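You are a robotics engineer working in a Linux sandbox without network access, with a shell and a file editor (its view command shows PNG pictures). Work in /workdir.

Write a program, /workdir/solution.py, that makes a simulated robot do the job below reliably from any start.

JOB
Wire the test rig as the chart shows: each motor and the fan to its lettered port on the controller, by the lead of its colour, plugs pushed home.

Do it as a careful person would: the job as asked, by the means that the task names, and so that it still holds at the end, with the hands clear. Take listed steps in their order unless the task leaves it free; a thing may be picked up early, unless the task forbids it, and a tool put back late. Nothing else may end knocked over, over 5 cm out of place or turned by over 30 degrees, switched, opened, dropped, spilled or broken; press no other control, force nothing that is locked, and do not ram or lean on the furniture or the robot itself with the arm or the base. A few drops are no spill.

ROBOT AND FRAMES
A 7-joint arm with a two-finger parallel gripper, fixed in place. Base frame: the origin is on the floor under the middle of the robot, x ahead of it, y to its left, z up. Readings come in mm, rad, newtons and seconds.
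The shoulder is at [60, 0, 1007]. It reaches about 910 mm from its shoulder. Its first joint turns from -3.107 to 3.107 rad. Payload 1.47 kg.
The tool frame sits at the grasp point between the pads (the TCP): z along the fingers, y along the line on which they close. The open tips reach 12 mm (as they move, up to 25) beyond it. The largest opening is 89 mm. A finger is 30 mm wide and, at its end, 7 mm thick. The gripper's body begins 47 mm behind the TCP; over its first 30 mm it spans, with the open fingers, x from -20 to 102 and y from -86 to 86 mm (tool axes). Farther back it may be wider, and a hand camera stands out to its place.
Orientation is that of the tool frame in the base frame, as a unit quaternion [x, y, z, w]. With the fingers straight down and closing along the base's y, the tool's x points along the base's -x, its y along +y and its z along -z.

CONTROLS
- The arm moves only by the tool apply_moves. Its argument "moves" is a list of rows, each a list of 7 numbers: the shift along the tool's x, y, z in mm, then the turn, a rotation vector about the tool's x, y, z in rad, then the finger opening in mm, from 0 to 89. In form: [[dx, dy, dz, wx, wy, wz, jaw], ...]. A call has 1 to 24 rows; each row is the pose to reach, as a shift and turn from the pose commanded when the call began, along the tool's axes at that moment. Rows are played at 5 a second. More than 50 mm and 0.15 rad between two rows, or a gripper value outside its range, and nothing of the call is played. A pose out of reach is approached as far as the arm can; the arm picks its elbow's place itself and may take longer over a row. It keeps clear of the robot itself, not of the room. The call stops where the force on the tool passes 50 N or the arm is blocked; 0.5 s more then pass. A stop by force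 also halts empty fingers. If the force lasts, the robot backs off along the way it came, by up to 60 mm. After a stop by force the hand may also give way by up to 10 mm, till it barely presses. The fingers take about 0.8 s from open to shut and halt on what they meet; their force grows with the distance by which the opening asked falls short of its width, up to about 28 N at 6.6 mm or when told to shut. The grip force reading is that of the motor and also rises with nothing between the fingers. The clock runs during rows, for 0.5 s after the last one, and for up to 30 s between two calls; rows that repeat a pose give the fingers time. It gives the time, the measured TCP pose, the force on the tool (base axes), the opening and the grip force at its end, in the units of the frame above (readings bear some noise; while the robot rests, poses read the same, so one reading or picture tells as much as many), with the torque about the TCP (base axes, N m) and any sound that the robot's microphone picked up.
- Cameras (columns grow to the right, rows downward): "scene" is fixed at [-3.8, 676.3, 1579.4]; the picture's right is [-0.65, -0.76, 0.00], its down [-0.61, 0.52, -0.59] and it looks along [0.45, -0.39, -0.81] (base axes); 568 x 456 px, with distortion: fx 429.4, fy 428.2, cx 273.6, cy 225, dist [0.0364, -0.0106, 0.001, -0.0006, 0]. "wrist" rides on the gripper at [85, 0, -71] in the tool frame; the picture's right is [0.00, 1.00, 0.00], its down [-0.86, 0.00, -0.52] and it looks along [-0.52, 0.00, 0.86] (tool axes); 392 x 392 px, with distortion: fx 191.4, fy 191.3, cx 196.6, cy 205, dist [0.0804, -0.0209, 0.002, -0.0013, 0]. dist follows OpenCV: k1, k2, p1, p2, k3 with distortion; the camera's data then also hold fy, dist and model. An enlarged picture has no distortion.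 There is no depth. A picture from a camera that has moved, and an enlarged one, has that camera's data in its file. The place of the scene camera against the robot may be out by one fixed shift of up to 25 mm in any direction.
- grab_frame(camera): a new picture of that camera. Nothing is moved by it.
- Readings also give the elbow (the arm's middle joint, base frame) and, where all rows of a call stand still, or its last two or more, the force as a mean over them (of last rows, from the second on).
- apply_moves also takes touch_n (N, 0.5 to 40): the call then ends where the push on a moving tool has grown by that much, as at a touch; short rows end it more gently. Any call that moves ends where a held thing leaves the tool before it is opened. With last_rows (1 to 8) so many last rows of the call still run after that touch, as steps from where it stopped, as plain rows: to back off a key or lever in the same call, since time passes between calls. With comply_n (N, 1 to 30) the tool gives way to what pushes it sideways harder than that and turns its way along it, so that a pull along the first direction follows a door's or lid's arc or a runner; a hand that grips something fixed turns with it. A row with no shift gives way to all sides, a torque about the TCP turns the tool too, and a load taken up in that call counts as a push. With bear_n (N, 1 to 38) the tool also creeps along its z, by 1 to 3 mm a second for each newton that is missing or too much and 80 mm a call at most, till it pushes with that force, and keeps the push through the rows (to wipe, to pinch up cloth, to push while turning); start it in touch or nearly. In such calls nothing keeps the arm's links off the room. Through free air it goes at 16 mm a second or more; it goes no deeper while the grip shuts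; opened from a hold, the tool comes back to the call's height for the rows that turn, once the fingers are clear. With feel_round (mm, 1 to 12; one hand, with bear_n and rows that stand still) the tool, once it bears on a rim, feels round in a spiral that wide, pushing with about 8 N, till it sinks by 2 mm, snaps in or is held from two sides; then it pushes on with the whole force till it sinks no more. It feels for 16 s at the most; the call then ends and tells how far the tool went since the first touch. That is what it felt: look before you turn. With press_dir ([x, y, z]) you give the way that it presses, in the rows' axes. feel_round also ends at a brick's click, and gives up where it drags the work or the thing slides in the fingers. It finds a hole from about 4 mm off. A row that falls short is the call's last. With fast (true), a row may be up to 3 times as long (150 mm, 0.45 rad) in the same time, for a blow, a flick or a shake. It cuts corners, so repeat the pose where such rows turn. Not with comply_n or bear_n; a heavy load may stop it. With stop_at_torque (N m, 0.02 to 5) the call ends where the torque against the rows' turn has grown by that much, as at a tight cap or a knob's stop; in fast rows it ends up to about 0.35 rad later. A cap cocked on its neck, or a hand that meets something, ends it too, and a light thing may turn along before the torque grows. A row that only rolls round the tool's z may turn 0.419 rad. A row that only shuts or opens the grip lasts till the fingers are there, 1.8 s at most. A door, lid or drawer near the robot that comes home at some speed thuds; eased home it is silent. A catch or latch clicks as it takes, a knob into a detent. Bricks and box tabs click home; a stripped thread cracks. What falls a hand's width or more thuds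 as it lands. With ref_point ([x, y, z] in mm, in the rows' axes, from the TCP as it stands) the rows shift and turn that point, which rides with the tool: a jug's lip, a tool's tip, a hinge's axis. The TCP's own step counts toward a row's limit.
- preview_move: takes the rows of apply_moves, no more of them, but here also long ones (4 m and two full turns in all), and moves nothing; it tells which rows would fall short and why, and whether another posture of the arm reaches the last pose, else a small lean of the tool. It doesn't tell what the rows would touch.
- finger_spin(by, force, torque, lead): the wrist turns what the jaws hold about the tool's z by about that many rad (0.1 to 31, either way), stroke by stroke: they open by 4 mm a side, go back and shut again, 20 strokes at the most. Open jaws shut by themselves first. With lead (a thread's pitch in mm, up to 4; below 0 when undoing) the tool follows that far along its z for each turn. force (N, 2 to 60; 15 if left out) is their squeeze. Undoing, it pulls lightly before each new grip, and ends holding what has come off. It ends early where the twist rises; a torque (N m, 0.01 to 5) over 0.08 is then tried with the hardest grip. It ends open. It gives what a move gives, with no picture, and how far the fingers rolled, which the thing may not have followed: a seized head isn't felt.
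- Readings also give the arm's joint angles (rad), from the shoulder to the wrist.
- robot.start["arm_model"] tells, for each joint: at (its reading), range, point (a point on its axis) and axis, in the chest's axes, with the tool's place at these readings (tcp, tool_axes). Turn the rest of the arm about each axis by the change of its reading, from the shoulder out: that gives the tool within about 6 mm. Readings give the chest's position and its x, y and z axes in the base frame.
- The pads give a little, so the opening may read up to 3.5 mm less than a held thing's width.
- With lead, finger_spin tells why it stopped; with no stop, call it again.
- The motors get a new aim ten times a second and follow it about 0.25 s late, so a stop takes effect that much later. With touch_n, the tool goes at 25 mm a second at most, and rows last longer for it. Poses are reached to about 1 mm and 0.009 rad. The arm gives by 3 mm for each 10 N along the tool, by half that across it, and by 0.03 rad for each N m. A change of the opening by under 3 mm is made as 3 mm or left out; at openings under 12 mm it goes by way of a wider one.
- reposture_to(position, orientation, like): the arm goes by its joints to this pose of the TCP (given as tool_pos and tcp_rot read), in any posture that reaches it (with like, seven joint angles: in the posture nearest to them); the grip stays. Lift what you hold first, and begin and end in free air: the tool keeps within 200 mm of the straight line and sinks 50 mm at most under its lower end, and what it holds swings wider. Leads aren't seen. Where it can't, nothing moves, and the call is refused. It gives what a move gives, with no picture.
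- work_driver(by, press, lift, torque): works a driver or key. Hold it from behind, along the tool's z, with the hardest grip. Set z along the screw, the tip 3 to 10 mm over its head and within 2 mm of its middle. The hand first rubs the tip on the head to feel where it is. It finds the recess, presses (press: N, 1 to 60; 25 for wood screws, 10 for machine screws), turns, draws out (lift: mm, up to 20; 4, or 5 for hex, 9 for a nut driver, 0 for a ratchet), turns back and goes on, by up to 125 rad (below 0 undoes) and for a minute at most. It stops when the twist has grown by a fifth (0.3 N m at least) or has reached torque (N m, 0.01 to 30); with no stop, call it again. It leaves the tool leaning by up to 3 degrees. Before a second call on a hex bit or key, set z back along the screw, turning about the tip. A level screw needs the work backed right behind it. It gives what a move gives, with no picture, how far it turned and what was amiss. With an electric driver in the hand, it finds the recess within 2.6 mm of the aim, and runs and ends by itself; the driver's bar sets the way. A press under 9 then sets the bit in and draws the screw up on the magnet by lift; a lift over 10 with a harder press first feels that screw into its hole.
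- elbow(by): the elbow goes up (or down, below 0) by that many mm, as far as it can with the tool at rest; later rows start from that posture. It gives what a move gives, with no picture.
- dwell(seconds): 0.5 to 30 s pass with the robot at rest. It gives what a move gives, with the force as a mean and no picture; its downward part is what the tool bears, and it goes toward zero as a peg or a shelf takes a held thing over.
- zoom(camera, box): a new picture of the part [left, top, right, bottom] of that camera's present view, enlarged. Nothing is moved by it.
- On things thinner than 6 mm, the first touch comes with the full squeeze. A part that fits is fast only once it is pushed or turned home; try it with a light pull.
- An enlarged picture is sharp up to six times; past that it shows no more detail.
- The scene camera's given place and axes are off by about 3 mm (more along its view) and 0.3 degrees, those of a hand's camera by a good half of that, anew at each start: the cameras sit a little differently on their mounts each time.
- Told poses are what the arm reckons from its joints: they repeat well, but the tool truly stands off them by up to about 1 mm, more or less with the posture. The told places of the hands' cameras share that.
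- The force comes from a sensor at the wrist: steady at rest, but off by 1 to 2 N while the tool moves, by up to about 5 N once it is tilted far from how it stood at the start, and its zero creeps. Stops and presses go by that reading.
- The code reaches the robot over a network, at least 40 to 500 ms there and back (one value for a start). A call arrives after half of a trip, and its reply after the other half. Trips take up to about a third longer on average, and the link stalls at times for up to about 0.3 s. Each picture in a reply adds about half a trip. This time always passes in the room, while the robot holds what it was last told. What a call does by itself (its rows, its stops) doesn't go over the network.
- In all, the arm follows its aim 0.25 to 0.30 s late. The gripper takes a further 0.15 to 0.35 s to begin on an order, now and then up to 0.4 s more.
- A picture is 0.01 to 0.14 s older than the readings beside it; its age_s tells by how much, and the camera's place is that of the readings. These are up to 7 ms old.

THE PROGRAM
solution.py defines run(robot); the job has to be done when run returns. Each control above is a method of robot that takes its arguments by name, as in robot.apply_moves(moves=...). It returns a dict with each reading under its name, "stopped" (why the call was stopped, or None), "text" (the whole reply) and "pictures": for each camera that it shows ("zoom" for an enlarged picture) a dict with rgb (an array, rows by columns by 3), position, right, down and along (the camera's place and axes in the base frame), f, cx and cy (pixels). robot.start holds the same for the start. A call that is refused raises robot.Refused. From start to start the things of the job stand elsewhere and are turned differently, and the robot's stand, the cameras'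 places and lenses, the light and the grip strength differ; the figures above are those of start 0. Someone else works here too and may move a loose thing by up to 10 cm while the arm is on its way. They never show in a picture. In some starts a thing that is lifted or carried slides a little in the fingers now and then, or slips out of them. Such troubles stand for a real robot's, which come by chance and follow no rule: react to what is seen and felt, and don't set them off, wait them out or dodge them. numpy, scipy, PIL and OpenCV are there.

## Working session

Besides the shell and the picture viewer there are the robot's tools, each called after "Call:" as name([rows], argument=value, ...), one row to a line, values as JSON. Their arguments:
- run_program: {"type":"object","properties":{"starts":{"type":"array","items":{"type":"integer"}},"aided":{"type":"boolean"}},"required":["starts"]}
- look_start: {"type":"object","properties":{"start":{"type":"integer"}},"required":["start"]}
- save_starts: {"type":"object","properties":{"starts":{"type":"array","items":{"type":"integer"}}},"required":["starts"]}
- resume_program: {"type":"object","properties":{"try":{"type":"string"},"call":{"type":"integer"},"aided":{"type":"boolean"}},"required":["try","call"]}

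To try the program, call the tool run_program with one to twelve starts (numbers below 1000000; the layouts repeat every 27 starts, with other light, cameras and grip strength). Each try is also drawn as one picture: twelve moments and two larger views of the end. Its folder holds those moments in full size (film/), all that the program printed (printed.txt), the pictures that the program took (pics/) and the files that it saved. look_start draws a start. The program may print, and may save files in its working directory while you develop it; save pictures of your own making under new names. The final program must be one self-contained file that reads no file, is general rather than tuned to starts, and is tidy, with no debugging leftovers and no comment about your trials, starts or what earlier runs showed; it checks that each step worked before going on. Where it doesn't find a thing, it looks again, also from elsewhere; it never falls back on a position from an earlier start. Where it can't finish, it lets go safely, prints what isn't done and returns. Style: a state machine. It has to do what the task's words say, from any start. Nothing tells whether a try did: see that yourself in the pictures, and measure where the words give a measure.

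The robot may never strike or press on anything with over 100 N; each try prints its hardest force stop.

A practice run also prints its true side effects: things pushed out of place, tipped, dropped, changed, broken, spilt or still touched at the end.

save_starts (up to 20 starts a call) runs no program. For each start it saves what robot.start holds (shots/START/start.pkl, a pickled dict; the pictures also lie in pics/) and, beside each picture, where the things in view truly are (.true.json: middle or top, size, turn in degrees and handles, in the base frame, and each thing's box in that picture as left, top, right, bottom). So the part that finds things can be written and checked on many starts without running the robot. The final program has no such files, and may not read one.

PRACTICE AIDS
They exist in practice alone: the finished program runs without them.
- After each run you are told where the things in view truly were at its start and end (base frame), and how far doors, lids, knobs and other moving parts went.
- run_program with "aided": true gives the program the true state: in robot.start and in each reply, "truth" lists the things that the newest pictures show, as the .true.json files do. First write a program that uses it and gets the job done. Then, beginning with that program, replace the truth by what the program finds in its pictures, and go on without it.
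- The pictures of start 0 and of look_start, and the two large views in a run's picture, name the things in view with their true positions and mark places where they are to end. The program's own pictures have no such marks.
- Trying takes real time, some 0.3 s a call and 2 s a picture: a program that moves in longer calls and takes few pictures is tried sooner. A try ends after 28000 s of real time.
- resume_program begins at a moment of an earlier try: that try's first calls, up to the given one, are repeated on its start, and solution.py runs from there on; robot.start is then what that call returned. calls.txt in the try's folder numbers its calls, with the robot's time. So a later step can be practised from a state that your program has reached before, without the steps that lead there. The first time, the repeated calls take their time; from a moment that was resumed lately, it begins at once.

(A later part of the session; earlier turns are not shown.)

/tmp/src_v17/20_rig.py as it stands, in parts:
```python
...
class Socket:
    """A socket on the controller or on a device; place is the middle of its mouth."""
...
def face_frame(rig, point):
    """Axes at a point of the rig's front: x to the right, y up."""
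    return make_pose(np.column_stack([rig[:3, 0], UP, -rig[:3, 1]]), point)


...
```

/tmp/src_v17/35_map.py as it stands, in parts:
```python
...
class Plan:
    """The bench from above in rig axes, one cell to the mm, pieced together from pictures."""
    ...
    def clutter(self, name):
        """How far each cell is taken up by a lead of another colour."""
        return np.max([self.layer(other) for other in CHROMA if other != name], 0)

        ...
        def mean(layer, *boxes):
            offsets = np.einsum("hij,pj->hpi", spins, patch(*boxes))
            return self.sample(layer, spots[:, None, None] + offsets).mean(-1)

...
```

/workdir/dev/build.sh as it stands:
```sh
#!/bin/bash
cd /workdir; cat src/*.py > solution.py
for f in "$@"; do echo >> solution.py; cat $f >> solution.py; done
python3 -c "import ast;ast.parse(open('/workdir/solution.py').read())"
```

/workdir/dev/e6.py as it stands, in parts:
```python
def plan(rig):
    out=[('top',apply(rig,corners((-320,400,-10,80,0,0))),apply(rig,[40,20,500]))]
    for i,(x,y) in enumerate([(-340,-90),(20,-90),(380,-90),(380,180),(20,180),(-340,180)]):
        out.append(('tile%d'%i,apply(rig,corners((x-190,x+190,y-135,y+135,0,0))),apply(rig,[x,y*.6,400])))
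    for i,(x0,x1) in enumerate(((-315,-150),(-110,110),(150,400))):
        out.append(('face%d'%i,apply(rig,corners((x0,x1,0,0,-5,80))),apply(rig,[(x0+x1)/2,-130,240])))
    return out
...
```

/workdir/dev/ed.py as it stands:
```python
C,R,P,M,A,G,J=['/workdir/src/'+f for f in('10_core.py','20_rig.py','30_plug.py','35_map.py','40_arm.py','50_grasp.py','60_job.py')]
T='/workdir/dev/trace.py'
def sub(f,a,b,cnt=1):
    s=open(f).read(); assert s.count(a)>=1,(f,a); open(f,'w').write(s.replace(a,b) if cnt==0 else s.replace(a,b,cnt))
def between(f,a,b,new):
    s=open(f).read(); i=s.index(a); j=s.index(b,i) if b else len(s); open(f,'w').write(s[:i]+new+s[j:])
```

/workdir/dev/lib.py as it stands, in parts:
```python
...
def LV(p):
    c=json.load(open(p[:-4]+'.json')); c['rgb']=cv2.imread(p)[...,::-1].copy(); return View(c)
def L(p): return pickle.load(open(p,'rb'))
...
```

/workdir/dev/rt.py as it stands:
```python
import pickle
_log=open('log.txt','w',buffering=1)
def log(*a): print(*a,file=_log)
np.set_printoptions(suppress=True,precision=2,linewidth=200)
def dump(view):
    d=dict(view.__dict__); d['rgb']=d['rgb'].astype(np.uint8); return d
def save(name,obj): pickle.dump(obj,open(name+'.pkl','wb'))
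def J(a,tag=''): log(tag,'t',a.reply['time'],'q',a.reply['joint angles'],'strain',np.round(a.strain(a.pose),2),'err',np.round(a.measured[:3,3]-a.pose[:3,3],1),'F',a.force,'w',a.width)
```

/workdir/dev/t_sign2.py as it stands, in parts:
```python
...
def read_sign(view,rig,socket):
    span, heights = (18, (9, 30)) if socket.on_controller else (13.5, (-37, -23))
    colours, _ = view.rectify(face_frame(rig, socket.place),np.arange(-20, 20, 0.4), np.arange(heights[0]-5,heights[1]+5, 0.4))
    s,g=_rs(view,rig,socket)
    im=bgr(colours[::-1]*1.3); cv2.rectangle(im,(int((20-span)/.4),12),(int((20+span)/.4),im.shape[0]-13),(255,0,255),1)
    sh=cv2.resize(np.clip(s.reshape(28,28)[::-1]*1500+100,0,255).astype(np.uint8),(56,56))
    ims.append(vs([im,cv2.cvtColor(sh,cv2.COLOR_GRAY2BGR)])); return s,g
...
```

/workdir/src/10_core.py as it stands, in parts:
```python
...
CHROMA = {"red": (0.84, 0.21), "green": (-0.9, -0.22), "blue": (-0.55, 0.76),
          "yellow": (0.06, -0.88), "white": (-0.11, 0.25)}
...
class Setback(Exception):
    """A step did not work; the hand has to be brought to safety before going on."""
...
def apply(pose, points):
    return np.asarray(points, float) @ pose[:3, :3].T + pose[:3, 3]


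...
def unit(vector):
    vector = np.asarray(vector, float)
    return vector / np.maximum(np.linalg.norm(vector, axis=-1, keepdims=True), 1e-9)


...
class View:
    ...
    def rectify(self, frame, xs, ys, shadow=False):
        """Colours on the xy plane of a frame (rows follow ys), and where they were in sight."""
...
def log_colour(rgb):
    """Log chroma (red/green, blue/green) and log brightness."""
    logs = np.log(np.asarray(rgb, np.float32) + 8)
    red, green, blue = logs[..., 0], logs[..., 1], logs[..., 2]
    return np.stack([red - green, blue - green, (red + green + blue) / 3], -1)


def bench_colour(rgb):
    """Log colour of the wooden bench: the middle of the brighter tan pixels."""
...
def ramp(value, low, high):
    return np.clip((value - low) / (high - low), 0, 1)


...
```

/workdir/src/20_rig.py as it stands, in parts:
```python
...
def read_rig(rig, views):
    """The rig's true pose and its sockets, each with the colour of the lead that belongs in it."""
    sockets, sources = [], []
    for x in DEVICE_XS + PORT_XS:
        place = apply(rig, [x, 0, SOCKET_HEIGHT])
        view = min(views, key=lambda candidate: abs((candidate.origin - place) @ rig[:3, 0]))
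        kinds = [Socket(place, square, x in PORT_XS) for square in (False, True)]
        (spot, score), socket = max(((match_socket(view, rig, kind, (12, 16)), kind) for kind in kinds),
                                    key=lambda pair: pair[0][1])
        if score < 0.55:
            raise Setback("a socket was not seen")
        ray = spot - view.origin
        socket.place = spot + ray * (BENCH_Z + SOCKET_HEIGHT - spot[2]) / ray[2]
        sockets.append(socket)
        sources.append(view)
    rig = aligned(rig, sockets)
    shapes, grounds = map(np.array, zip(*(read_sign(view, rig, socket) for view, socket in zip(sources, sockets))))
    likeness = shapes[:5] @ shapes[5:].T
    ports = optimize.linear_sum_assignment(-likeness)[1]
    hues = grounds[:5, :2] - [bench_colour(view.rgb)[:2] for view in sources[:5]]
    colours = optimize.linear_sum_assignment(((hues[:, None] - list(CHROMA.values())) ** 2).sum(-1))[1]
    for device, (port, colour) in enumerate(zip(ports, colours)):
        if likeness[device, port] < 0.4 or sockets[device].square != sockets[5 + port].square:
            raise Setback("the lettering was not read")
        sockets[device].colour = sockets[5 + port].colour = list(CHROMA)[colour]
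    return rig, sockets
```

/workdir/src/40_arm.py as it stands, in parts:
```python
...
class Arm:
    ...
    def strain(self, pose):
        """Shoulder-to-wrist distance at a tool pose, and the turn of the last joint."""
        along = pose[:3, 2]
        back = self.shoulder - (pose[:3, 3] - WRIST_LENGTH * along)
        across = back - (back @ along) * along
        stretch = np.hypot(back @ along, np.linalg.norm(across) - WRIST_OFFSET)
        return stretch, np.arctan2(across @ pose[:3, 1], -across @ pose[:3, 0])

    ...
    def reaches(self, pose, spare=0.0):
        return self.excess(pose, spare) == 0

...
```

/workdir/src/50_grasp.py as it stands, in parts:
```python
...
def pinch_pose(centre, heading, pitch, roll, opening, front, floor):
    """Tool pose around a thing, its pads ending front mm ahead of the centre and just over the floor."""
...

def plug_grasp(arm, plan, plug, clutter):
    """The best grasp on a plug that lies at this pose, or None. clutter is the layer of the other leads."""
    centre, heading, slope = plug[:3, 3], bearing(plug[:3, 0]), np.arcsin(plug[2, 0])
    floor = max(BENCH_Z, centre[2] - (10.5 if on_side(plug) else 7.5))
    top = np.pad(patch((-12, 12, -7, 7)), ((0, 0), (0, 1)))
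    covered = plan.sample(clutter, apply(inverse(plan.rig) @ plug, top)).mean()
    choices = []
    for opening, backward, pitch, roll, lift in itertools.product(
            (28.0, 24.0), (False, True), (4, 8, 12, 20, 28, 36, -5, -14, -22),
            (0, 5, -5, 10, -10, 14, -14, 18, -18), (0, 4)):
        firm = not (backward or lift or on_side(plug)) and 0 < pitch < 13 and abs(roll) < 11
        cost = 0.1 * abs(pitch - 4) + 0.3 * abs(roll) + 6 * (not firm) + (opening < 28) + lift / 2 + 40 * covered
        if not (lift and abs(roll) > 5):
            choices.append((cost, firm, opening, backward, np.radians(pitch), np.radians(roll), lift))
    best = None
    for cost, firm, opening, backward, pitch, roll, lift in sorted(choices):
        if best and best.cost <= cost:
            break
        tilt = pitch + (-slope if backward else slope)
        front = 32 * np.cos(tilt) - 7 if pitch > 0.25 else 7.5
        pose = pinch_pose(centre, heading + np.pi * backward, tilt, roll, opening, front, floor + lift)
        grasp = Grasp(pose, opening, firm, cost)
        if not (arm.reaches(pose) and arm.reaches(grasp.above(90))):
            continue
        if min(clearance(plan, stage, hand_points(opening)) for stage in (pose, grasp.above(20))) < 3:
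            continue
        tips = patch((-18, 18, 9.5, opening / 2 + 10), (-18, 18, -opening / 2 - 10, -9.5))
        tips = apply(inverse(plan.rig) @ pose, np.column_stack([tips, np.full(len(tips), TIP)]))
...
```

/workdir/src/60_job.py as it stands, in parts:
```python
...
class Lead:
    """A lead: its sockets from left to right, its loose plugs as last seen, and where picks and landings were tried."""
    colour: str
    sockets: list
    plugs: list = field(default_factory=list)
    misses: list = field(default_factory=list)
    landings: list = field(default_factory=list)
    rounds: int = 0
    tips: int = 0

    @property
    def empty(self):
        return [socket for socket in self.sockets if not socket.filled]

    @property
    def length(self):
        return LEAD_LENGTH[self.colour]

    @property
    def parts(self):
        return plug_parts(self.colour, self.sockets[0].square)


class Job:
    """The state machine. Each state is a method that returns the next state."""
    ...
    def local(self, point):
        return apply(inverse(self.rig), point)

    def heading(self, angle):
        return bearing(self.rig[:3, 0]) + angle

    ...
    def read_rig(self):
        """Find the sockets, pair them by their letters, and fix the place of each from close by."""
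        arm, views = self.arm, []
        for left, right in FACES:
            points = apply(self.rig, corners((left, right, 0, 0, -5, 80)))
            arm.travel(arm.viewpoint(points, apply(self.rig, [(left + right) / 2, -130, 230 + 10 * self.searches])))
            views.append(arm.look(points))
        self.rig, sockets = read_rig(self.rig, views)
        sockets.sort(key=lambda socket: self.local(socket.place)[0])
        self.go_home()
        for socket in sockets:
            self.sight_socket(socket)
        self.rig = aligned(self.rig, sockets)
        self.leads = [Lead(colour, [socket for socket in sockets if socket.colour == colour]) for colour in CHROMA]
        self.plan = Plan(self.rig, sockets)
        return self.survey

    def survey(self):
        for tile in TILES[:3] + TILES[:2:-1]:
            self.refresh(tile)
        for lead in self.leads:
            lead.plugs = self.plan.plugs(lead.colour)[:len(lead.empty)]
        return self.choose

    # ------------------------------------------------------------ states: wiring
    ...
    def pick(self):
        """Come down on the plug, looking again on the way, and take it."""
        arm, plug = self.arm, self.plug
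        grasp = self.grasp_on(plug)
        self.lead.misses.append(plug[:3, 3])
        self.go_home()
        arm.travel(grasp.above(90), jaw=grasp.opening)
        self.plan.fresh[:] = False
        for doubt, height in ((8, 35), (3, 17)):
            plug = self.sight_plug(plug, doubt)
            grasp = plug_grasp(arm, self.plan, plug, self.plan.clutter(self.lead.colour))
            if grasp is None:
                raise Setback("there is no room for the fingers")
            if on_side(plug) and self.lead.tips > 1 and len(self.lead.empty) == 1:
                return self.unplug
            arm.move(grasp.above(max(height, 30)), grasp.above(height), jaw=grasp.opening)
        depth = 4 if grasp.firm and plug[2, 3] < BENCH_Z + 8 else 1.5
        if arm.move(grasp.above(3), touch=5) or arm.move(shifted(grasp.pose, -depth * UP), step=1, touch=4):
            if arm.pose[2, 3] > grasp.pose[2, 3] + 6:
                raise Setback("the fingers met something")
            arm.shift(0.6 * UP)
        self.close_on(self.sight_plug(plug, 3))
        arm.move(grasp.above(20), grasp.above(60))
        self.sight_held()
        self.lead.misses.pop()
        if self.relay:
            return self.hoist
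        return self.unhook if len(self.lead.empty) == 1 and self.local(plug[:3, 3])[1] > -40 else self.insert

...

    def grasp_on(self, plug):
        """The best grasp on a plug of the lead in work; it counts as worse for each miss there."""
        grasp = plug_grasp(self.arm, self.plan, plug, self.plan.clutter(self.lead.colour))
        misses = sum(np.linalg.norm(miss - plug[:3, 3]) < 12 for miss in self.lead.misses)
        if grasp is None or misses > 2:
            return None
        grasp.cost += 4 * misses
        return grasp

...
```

View /workdir/v/a.png

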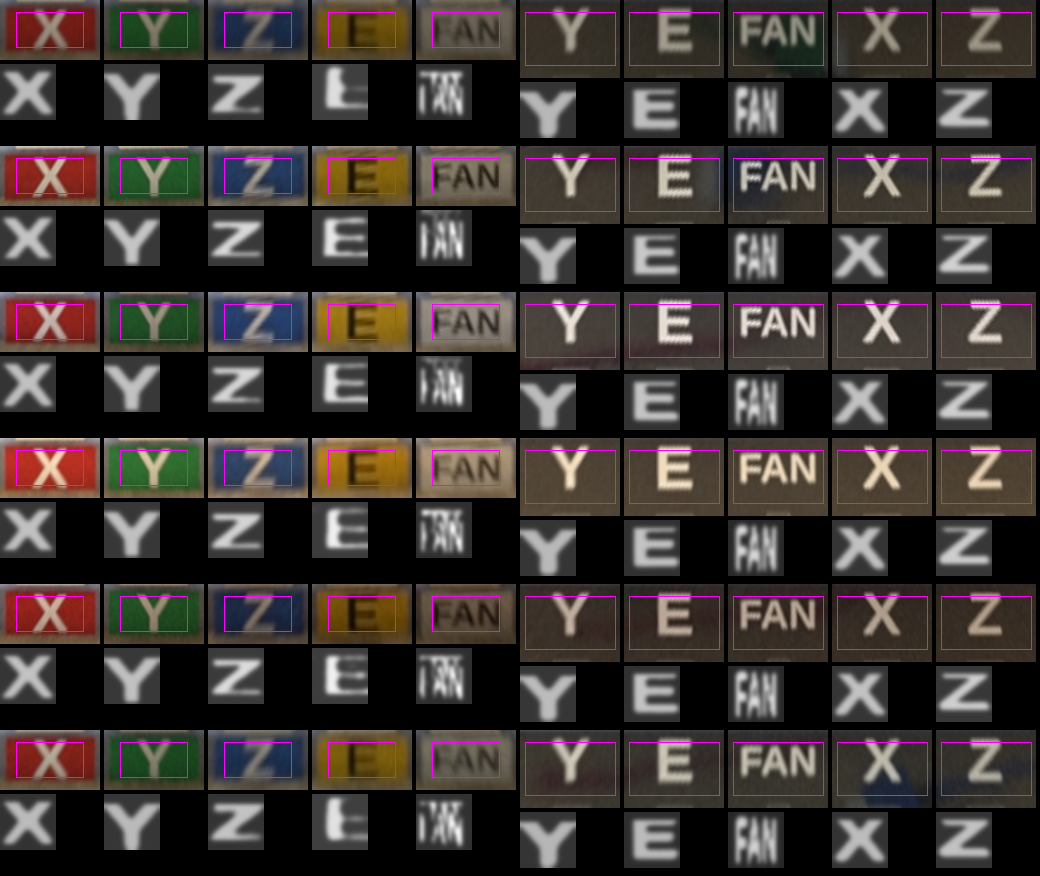

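```bash
cd /workdir; cat > dev/t_sign3.py <<'E'
exec(open('/workdir/dev/lib.py').read())
TR=L('dev/rigs_true.pkl')
data=[]
_rs=read_sign
for run in sorted(glob.glob('runs/02[02]_*'))+sorted(glob.glob('runs/01[67]_*')):
    s=int(run.split('start')[1]); z=sorted(glob.glob(run+'/pics/*zoom*.png'))
    views=[LV(p) for p in z[1:4]]; cur=[]
    def read_sign(v,r,s): cur.append((v,r,s)); return _rs(v,r,s)
    try: read_rig(TR[s%27],views)
    except Setback: pass
    data.append((run,cur))
def sign(view,rig,socket,dev,port,fwd,span,blur):
    span, heights = (18, port) if socket.on_controller else (span, dev)
    colours, _ = view.rectify(face_frame(rig, socket.place-(0 if socket.on_controller else fwd)*rig[:3,1]),np.arange(-span, span, 0.25), np.arange(*heights, 0.25))
    ink = cv2.GaussianBlur(abs(colours.mean(-1) - np.median(colours.mean(-1))), (0, 0), 1.0)
    ink = ramp(ink / np.percentile(ink, 96), 0.35, 0.65)
    middle = np.array(ndimage.center_of_mass(ink))
    spread = np.sqrt((ink * (np.indices(ink.shape) - middle[:, None, None]) ** 2).sum((1, 2)) / ink.sum())
    samples = np.array(np.meshgrid(*[np.linspace(-2.2, 2.2, 28)] * 2, indexing="ij"))
    shape = ndimage.map_coordinates(ink, middle[:, None, None] + samples * spread[:, None, None], order=1)
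    shape = ndimage.gaussian_filter(shape, blur)
    return unit((shape - shape.mean()).ravel())
for cfg in [((-37,-23),(9,30),0,13.5,1),((-38,-23),(12,32),0,13.5,1),((-39,-23),(12,32),0,13.5,1),((-40,-24),(12,32),0,13.5,1),((-39,-24),(12,32),0,13.5,1),((-40,-24),(12,32),0,15,1),((-41,-24),(12,32),0,15,1),((-38,-22),(12,32),1,15,1),((-37.5,-22.5),(12,32),1,15,1),((-37.5,-22.5),(12,32),1.5,15,1),((-38,-22),(12,31),1.5,15,1)]:
    ms=[];lo=[]
    for run,cur in data:
        S=np.array([sign(*c,*cfg) for c in cur]); M=S[:5]@S[5:].T
        tot=sorted(((M[range(5),p].sum(),p) for p in itertools.permutations(range(5)) if p[4]==2),reverse=True)
        true=M[range(5),(3,0,4,1,2)]; ms.append(true.sum()-[t for t,p in tot if p!=(3,0,4,1,2)][0]); lo.append(true)
    print(cfg,'margins',np.sort(ms)[:5],'median %.2f'%np.median(ms),'min',np.min(lo,0),'med',np.median(lo,0))
E
python3 dev/t_sign3.py
```

```text
((-37, -23), (9, 30), 0, 13.5, 1) margins [0.12 0.19 0.23 0.28 0.29] median 0.44 min [0.86 0.98 0.45 0.5  0.55] med [0.97 0.99 0.76 0.85 0.67]
((-38, -23), (12, 32), 0, 13.5, 1) margins [0.27 0.38 0.41 0.45 0.48] median 0.61 min [0.98 0.99 0.86 0.32 0.55] med [0.99 0.99 0.96 0.8  0.67]
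((-39, -23), (12, 32), 0, 13.5, 1) margins [0.24 0.39 0.41 0.46 0.49] median 0.61 min [0.98 0.99 0.86 0.34 0.55] med [0.99 0.99 0.96 0.81 0.67]
((-40, -24), (12, 32), 0, 13.5, 1) margins [0.25 0.32 0.37 0.38 0.4 ] median 0.46 min [0.91 0.97 0.65 0.37 0.52] med [0.95 0.98 0.91 0.64 0.58]
((-39, -24), (12, 32), 0, 13.5, 1) margins [0.24 0.33 0.37 0.38 0.4 ] median 0.46 min [0.91 0.97 0.65 0.35 0.52] med [0.95 0.98 0.92 0.63 0.6 ]
((-40, -24), (12, 32), 0, 15, 1) margins [0.26 0.32 0.35 0.36 0.38] median 0.47 min [0.91 0.97 0.65 0.37 0.55] med [0.95 0.98 0.91 0.64 0.71]
((-41, -24), (12, 32), 0, 15, 1) margins [0.19 0.26 0.27 0.31 0.32] median 0.42 min [0.91 0.97 0.4  0.38 0.41] med [0.95 0.98 0.78 0.65 0.67]
((-38, -22), (12, 32), 1, 15, 1) margins [0.27 0.36 0.41 0.43 0.43] median 0.53 min [0.94 0.98 0.78 0.37 0.52] med [0.97 0.99 0.95 0.69 0.62]
((-37.5, -22.5), (12, 32), 1, 15, 1) margins [0.2  0.24 0.29 0.31 0.34] median 0.39 min [0.89 0.96 0.6  0.37 0.52] med [0.94 0.97 0.85 0.58 0.61]
((-37.5, -22.5), (12, 32), 1.5, 15, 1) margins [0.05 0.07 0.08 0.12 0.13] median 0.19 min [0.78 0.91 0.28 0.37 0.48] med [0.85 0.93 0.61 0.57 0.57]
((-38, -22), (12, 31), 1.5, 15, 1) margins [0.09 0.1  0.17 0.19 0.2 ] median 0.29 min [0.85 0.95 0.31 0.39 0.39] med [0.92 0.97 0.68 0.59 0.56]
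```

```bash
cd /workdir; python3 - <<'E'
s=open('dev/t_sign3.py').read()
s=s.replace("def sign(view,rig,socket,dev,port,fwd,span,blur):","def sign(view,rig,socket,dev,port,fwd,span,blur,mode):")
s=s.replace("    ink = cv2.GaussianBlur(abs(colours.mean(-1) - np.median(colours.mean(-1))), (0, 0), 1.0)\n","""    g=colours.mean(-1)
    if mode==0: ink=abs(g-np.median(g))
    if mode==1: ink=abs(g-np.median(g[:,[*range(8),*range(-8,0)]],axis=1,keepdims=True))
    if mode==2:
        ink=g-np.median(g[:,[*range(8),*range(-8,0)]],axis=1,keepdims=True); ink=np.maximum(ink*np.sign(ink.sum()),0)
    if mode==3:
        ink=g-np.median(g); ink=np.maximum(ink*np.sign((ink**3).sum()),0)
    ink = cv2.GaussianBlur(ink, (0, 0), 1.0)
""")
i=s.index("for cfg in"); j=s.index("\n",i)
s=s[:i]+"for cfg in [(d,(12,32),0,sp,1,m) for m in (0,1,2,3) for sp in (13.5,16) for d in ((-38,-23),(-38,-22),(-39,-22.5))]:"+s[j:]
open('dev/t_sign3.py','w').write(s)
E
python3 dev/t_sign3.py
```

```text
((-38, -23), (12, 32), 0, 13.5, 1, 0) margins [0.27 0.38 0.41 0.45 0.48] median 0.61 min [0.98 0.99 0.86 0.32 0.55] med [0.99 0.99 0.96 0.8  0.67]
((-38, -22), (12, 32), 0, 13.5, 1, 0) margins [0.21 0.3  0.34 0.38 0.4 ] median 0.54 min [0.96 0.99 0.74 0.31 0.56] med [0.99 0.99 0.88 0.78 0.68]
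((-39, -22.5), (12, 32), 0, 13.5, 1, 0) margins [0.22 0.35 0.38 0.43 0.44] median 0.58 min [0.97 0.99 0.8  0.34 0.57] med [0.99 0.99 0.93 0.79 0.68]
((-38, -23), (12, 32), 0, 16, 1, 0) margins [0.27 0.34 0.34 0.47 0.48] median 0.61 min [0.98 0.99 0.88 0.29 0.59] med [0.99 0.99 0.97 0.82 0.73]
((-38, -22), (12, 32), 0, 16, 1, 0) margins [0.19 0.24 0.28 0.33 0.38] median 0.56 min [0.97 0.99 0.76 0.29 0.6 ] med [0.99 0.99 0.91 0.81 0.73]
((-39, -22.5), (12, 32), 0, 16, 1, 0) margins [0.21 0.29 0.3  0.41 0.44] median 0.60 min [0.98 0.99 0.82 0.33 0.63] med [0.99 0.99 0.95 0.82 0.74]
((-38, -23), (12, 32), 0, 13.5, 1, 1) margins [0.41 0.57 0.58 0.61 0.62] median 0.65 min [0.97 0.99 0.92 0.43 0.3 ] med [0.98 0.99 0.98 0.88 0.38]
((-38, -22), (12, 32), 0, 13.5, 1, 1) margins [0.37 0.51 0.55 0.56 0.57] median 0.67 min [0.99 0.99 0.92 0.46 0.31] med [1.   1.   0.97 0.87 0.38]
((-39, -22.5), (12, 32), 0, 13.5, 1, 1) margins [0.33 0.57 0.57 0.59 0.61] median 0.68 min [0.99 0.99 0.96 0.37 0.31] med [0.99 0.99 0.99 0.88 0.39]
((-38, -23), (12, 32), 0, 16, 1, 1) margins [0.42 0.59 0.6  0.6  0.61] median 0.65 min [0.97 0.99 0.89 0.43 0.73] med [0.98 0.99 0.98 0.9  0.81]
((-38, -22), (12, 32), 0, 16, 1, 1) margins [0.38 0.57 0.57 0.57 0.6 ] median 0.67 min [0.99 0.99 0.94 0.46 0.73] med [1.   1.   0.97 0.89 0.82]
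((-39, -22.5), (12, 32), 0, 16, 1, 1) margins [0.3  0.6  0.6  0.62 0.62] median 0.67 min [0.99 0.99 0.96 0.34 0.73] med [0.99 0.99 0.98 0.9  0.82]
((-38, -23), (12, 32), 0, 13.5, 1, 2) margins [0.57 0.58 0.61 0.62 0.62] median 0.65 min [0.97 0.99 0.92 0.72 0.31] med [0.98 0.99 0.98 0.88 0.38]
((-38, -22), (12, 32), 0, 13.5, 1, 2) margins [0.51 0.55 0.56 0.56 0.57] median 0.67 min [0.99 0.99 0.92 0.65 0.32] med [1.   1.   0.97 0.87 0.38]
((-39, -22.5), (12, 32), 0, 13.5, 1, 2) margins [0.57 0.57 0.58 0.59 0.61] median 0.68 min [0.99 0.99 0.96 0.65 0.32] med [0.99 0.99 0.99 0.88 0.38]
((-38, -23), (12, 32), 0, 16, 1, 2) margins [0.59 0.6  0.6  0.61 0.61] median 0.65 min [0.97 0.99 0.89 0.69 0.73] med [0.98 0.99 0.98 0.9  0.81]
((-38, -22), (12, 32), 0, 16, 1, 2) margins [0.57 0.57 0.57 0.6  0.6 ] median 0.67 min [0.99 0.99 0.94 0.62 0.73] med [1.   1.   0.97 0.89 0.82]
((-39, -22.5), (12, 32), 0, 16, 1, 2) margins [0.6  0.6  0.62 0.62 0.63] median 0.68 min [0.99 0.99 0.96 0.68 0.73] med [0.99 0.99 0.98 0.9  0.82]
((-38, -23), (12, 32), 0, 13.5, 1, 3) margins [0.24 0.38 0.41 0.45 0.48] median 0.61 min [0.98 0.99 0.86 0.49 0.5 ] med [0.99 0.99 0.96 0.79 0.58]
((-38, -22), (12, 32), 0, 13.5, 1, 3) margins [0.18 0.3  0.35 0.4  0.46] median 0.54 min [0.96 0.99 0.74 0.48 0.51] med [0.99 0.99 0.88 0.78 0.61]
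((-39, -22.5), (12, 32), 0, 13.5, 1, 3) margins [0.23 0.35 0.39 0.44 0.49] median 0.58 min [0.97 0.99 0.8  0.5  0.5 ] med [0.99 0.99 0.93 0.79 0.58]
((-38, -23), (12, 32), 0, 16, 1, 3) margins [0.23 0.36 0.43 0.48 0.53] median 0.62 min [0.98 0.99 0.88 0.46 0.52] med [0.99 0.99 0.97 0.82 0.65]
((-38, -22), (12, 32), 0, 16, 1, 3) margins [0.11 0.32 0.37 0.44 0.48] median 0.56 min [0.97 0.99 0.76 0.36 0.54] med [0.99 0.99 0.91 0.82 0.67]
((-39, -22.5), (12, 32), 0, 16, 1, 3) margins [0.21 0.35 0.41 0.49 0.53] median 0.60 min [0.98 0.99 0.82 0.49 0.52] med [0.99 0.99 0.95 0.84 0.66]
```

```bash
cd /workdir; cp -r src /tmp/src_v22; python3 - <<'E'
exec(open('dev/ed.py').read())
between(R,"    span, heights = (18, (9, 30))","    ink = ramp(ink / np",'''    span, heights = (18, (12, 32)) if socket.on_controller else (16, (-39, -22.5))
    colours, _ = view.rectify(face_frame(rig, socket.place),
                              np.arange(-span, span, 0.25), np.arange(*heights, 0.25))
    ground = np.median(log_colour(colours).reshape(-1, 3), 0)
    shade = colours.mean(-1)
    ink = shade - np.median(np.hstack([shade[:, :8], shade[:, -8:]]), 1, keepdims=True)
    ink = cv2.GaussianBlur(np.maximum(ink * np.sign(ink.sum()), 0), (0, 0), 1.0)
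''')
between(R,"    ports = optimize.linear_sum_assignment(-likeness)[1]",None,'''    pairings = sorted((likeness[range(5), ports].sum(), ports) for ports in itertools.permutations(range(5))
                      if all(device.square == sockets[5 + port].square for device, port in zip(sockets, ports)))
    if len(pairings) < 2 or pairings[-1][0] - pairings[-2][0] < 0.25:
        raise Setback("the lettering was not read")
    hues = grounds[:5, :2] - [bench_colour(view.rgb)[:2] for view in sources[:5]]
    colours = optimize.linear_sum_assignment(((hues[:, None] - list(CHROMA.values())) ** 2).sum(-1))[1]
    for device, port, colour in zip(sockets, pairings[-1][1], colours):
        device.colour = sockets[5 + port].colour = list(CHROMA)[colour]
    return rig, sockets
''')
sub(G,'''def plug_grasp(arm, plan, plug, clutter):
    """The best grasp on a plug that lies at this pose, or None. clutter is the layer of the other leads."""''',
'''def plug_grasp(arm, plan, plug, clutter, lean):
    """The best grasp on a plug that lies at this pose, or None.

    clutter is the layer of the other leads; lean is the least pitch, in degrees, that serves at the socket."""''')
sub(G,"and 0 < pitch < 13 and","and lean <= pitch < 13 and")
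sub(G,"0.1 * abs(pitch - 4)","0.1 * abs(pitch - lean)")
sub(J,"    sockets: list\n    plugs","    sockets: list\n    lean: int = 4\n    plugs")
sub(J,"        self.plan = Plan(self.rig, sockets)\n","        for lead in self.leads:\n            lead.lean = max(map(self.least_lean, lead.sockets))\n        self.plan = Plan(self.rig, sockets)\n")
sub(J,"plug_grasp(arm, self.plan, plug, self.plan.clutter(self.lead.colour))","plug_grasp(arm, self.plan, plug, self.plan.clutter(self.lead.colour), self.lead.lean)")
sub(J,"plug_grasp(self.arm, self.plan, plug, self.plan.clutter(self.lead.colour))","plug_grasp(self.arm, self.plan, plug, self.plan.clutter(self.lead.colour), self.lead.lean)")
sub(J,'''    def grasp_on(self, plug):''','''    def least_lean(self, socket):
        """The least pitch of the fingers, in degrees, at which the arm reaches a plug in the socket."""
        centre = socket.place - 12 * self.rig[:3, 1]
        for lean in (4, 8):
            pose = pinch_pose(centre, self.heading(np.pi / 2), np.radians(lean), 0, 26, 7.5, centre[2] - 6)
            if self.arm.reaches(pose, 20):
                return lean
        return 12

    def grasp_on(self, plug):''')
E
cat > dev/t_lean.py <<'E'
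exec(open('/workdir/dev/lib.py').read())
TR=L('dev/rigs_true.pkl')
class Rb: pass
for i in range(27):
    r=Rb(); r.start=L(f'shots/{i}/start.pkl'); j=Job(r); j.rig=TR[i]; a=j.arm
    out=[]
    for x in (-275,275,365):
        s=Socket(apply(j.rig,[x,0,40]),False,False); l=j.least_lean(s); c=s.place-12*j.rig[:3,1]
        out.append((l,int(a.strain(pinch_pose(c,j.heading(np.pi/2),np.radians(l),0,26,7.5,c[2]-6))[0])))
    print(i,np.round(j.local(a.shoulder)[:2]),out)
E
python3 dev/t_lean.py; cat > dev/t_sign.py <<'E'
exec(open('/workdir/dev/lib.py').read())
TR=L('dev/rigs_true.pkl')
for run in sorted(glob.glob('runs/02[02]_*'))+sorted(glob.glob('runs/01[67]_*')):
    s=int(run.split('start')[1]); z=sorted(glob.glob(run+'/pics/*zoom*.png'))
    try: print(run,''.join(k.colour[0] for k in read_rig(TR[s%27],[LV(p) for p in z[1:4]])[1]),end=' ')
    except Setback as x: print(run,x)
E
python3 dev/t_sign.py
```

```text
0 [ -96. -527.] [(4, 444), (4, 537), (4, 596)]
1 [ -99. -526.] [(4, 443), (4, 538), (4, 597)]
2 [   6. -477.] [(4, 445), (4, 439), (4, 491)]
3 [ -87. -529.] [(4, 449), (4, 533), (4, 591)]
4 [ -46. -559.] [(4, 493), (4, 535), (4, 587)]
5 [ -45. -478.] [(4, 420), (4, 468), (4, 525)]
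6 [-135. -426.] [(4, 336), (4, 489), (4, 557)]
7 [-177. -459.] [(4, 356), (4, 542), (4, 611)]
8 [-100. -526.] [(4, 442), (4, 539), (4, 597)]
9 [ -98. -477.] [(4, 397), (4, 500), (4, 562)]
10 [ -89. -558.] [(4, 476), (4, 558), (4, 614)]
11 [ -92. -527.] [(4, 446), (4, 535), (4, 593)]
12 [ -97. -557.] [(4, 472), (4, 562), (4, 618)]
13 [ -46. -476.] [(4, 418), (4, 467), (4, 524)]
14 [ -34. -510.] [(4, 454), (4, 488), (4, 542)]
15 [ -47. -477.] [(4, 418), (4, 468), (4, 525)]
16 [-188. -409.] [(4, 306), (4, 517), (4, 590)]
17 [-125. -428.] [(4, 342), (4, 483), (4, 550)]
18 [-138. -557.] [(4, 460), (4, 587), (12, 620)]
19 [-103. -558.] [(4, 471), (4, 566), (8, 609)]
20 [ -84. -529.] [(4, 451), (4, 532), (4, 589)]
21 [ -46. -477.] [(4, 419), (4, 467), (4, 525)]
22 [ -46. -527.] [(4, 464), (4, 508), (4, 562)]
23 [ -41. -477.] [(4, 421), (4, 465), (4, 522)]
24 [ -88. -529.] [(4, 449), (4, 534), (4, 592)]
25 [ -41. -556.] [(4, 492), (4, 530), (4, 582)]
26 [-194. -456.] [(4, 350), (4, 552), (4, 621)]
runs/020_start28 rgbywgywrb runs/020_start30 rgbywgywrb runs/020_start31 rgbywgywrb runs/020_start32 rgbywgywrb runs/020_start35 rgbywgywrb runs/020_start36 rgbywgywrb runs/020_start38 rgbywgywrb runs/020_start43 rgbywgywrb runs/022_start39 rgbywgywrb runs/022_start40 rgbywgywrb runs/022_start41 rgbywgywrb runs/022_start42 rgbywgywrb runs/022_start44 rgbywgywrb runs/022_start45 rgbywgywrb runs/022_start46 rgbywgywrb runs/022_start47 rgbywgywrb runs/022_start55 rgbywgywrb runs/022_start65 rgbywgywrb runs/016_start2 rgbywgywrb runs/016_start7 rgbywgywrb runs/017_start0 rgbywgywrb runs/017_start10 rgbywgywrb runs/017_start16 rgbywgywrb runs/017_start25 rgbywgywrb 
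```

```bash
cd /workdir; python3 - <<'E'
exec(open('dev/ed.py').read())
sub(G,"(4, 8, 12, 20, 28, 36, -5, -14, -22)","(4, 8, 12, 16, 20, 28, 36, -5, -14, -22)")
sub(G,"and lean <= pitch < 13 and","and lean <= pitch <= max(lean, 12) and")
sub(G,"if pitch > 0.25 else","if pitch > 0.3 else")
sub(J,"for lean in (4, 8):","for lean in (4, 8, 12):")
sub(J,"                return lean\n        return 12","                return lean\n        return 16")
E
dev/build.sh dev/rt.py dev/trace.py
```

```text
(no output)
```

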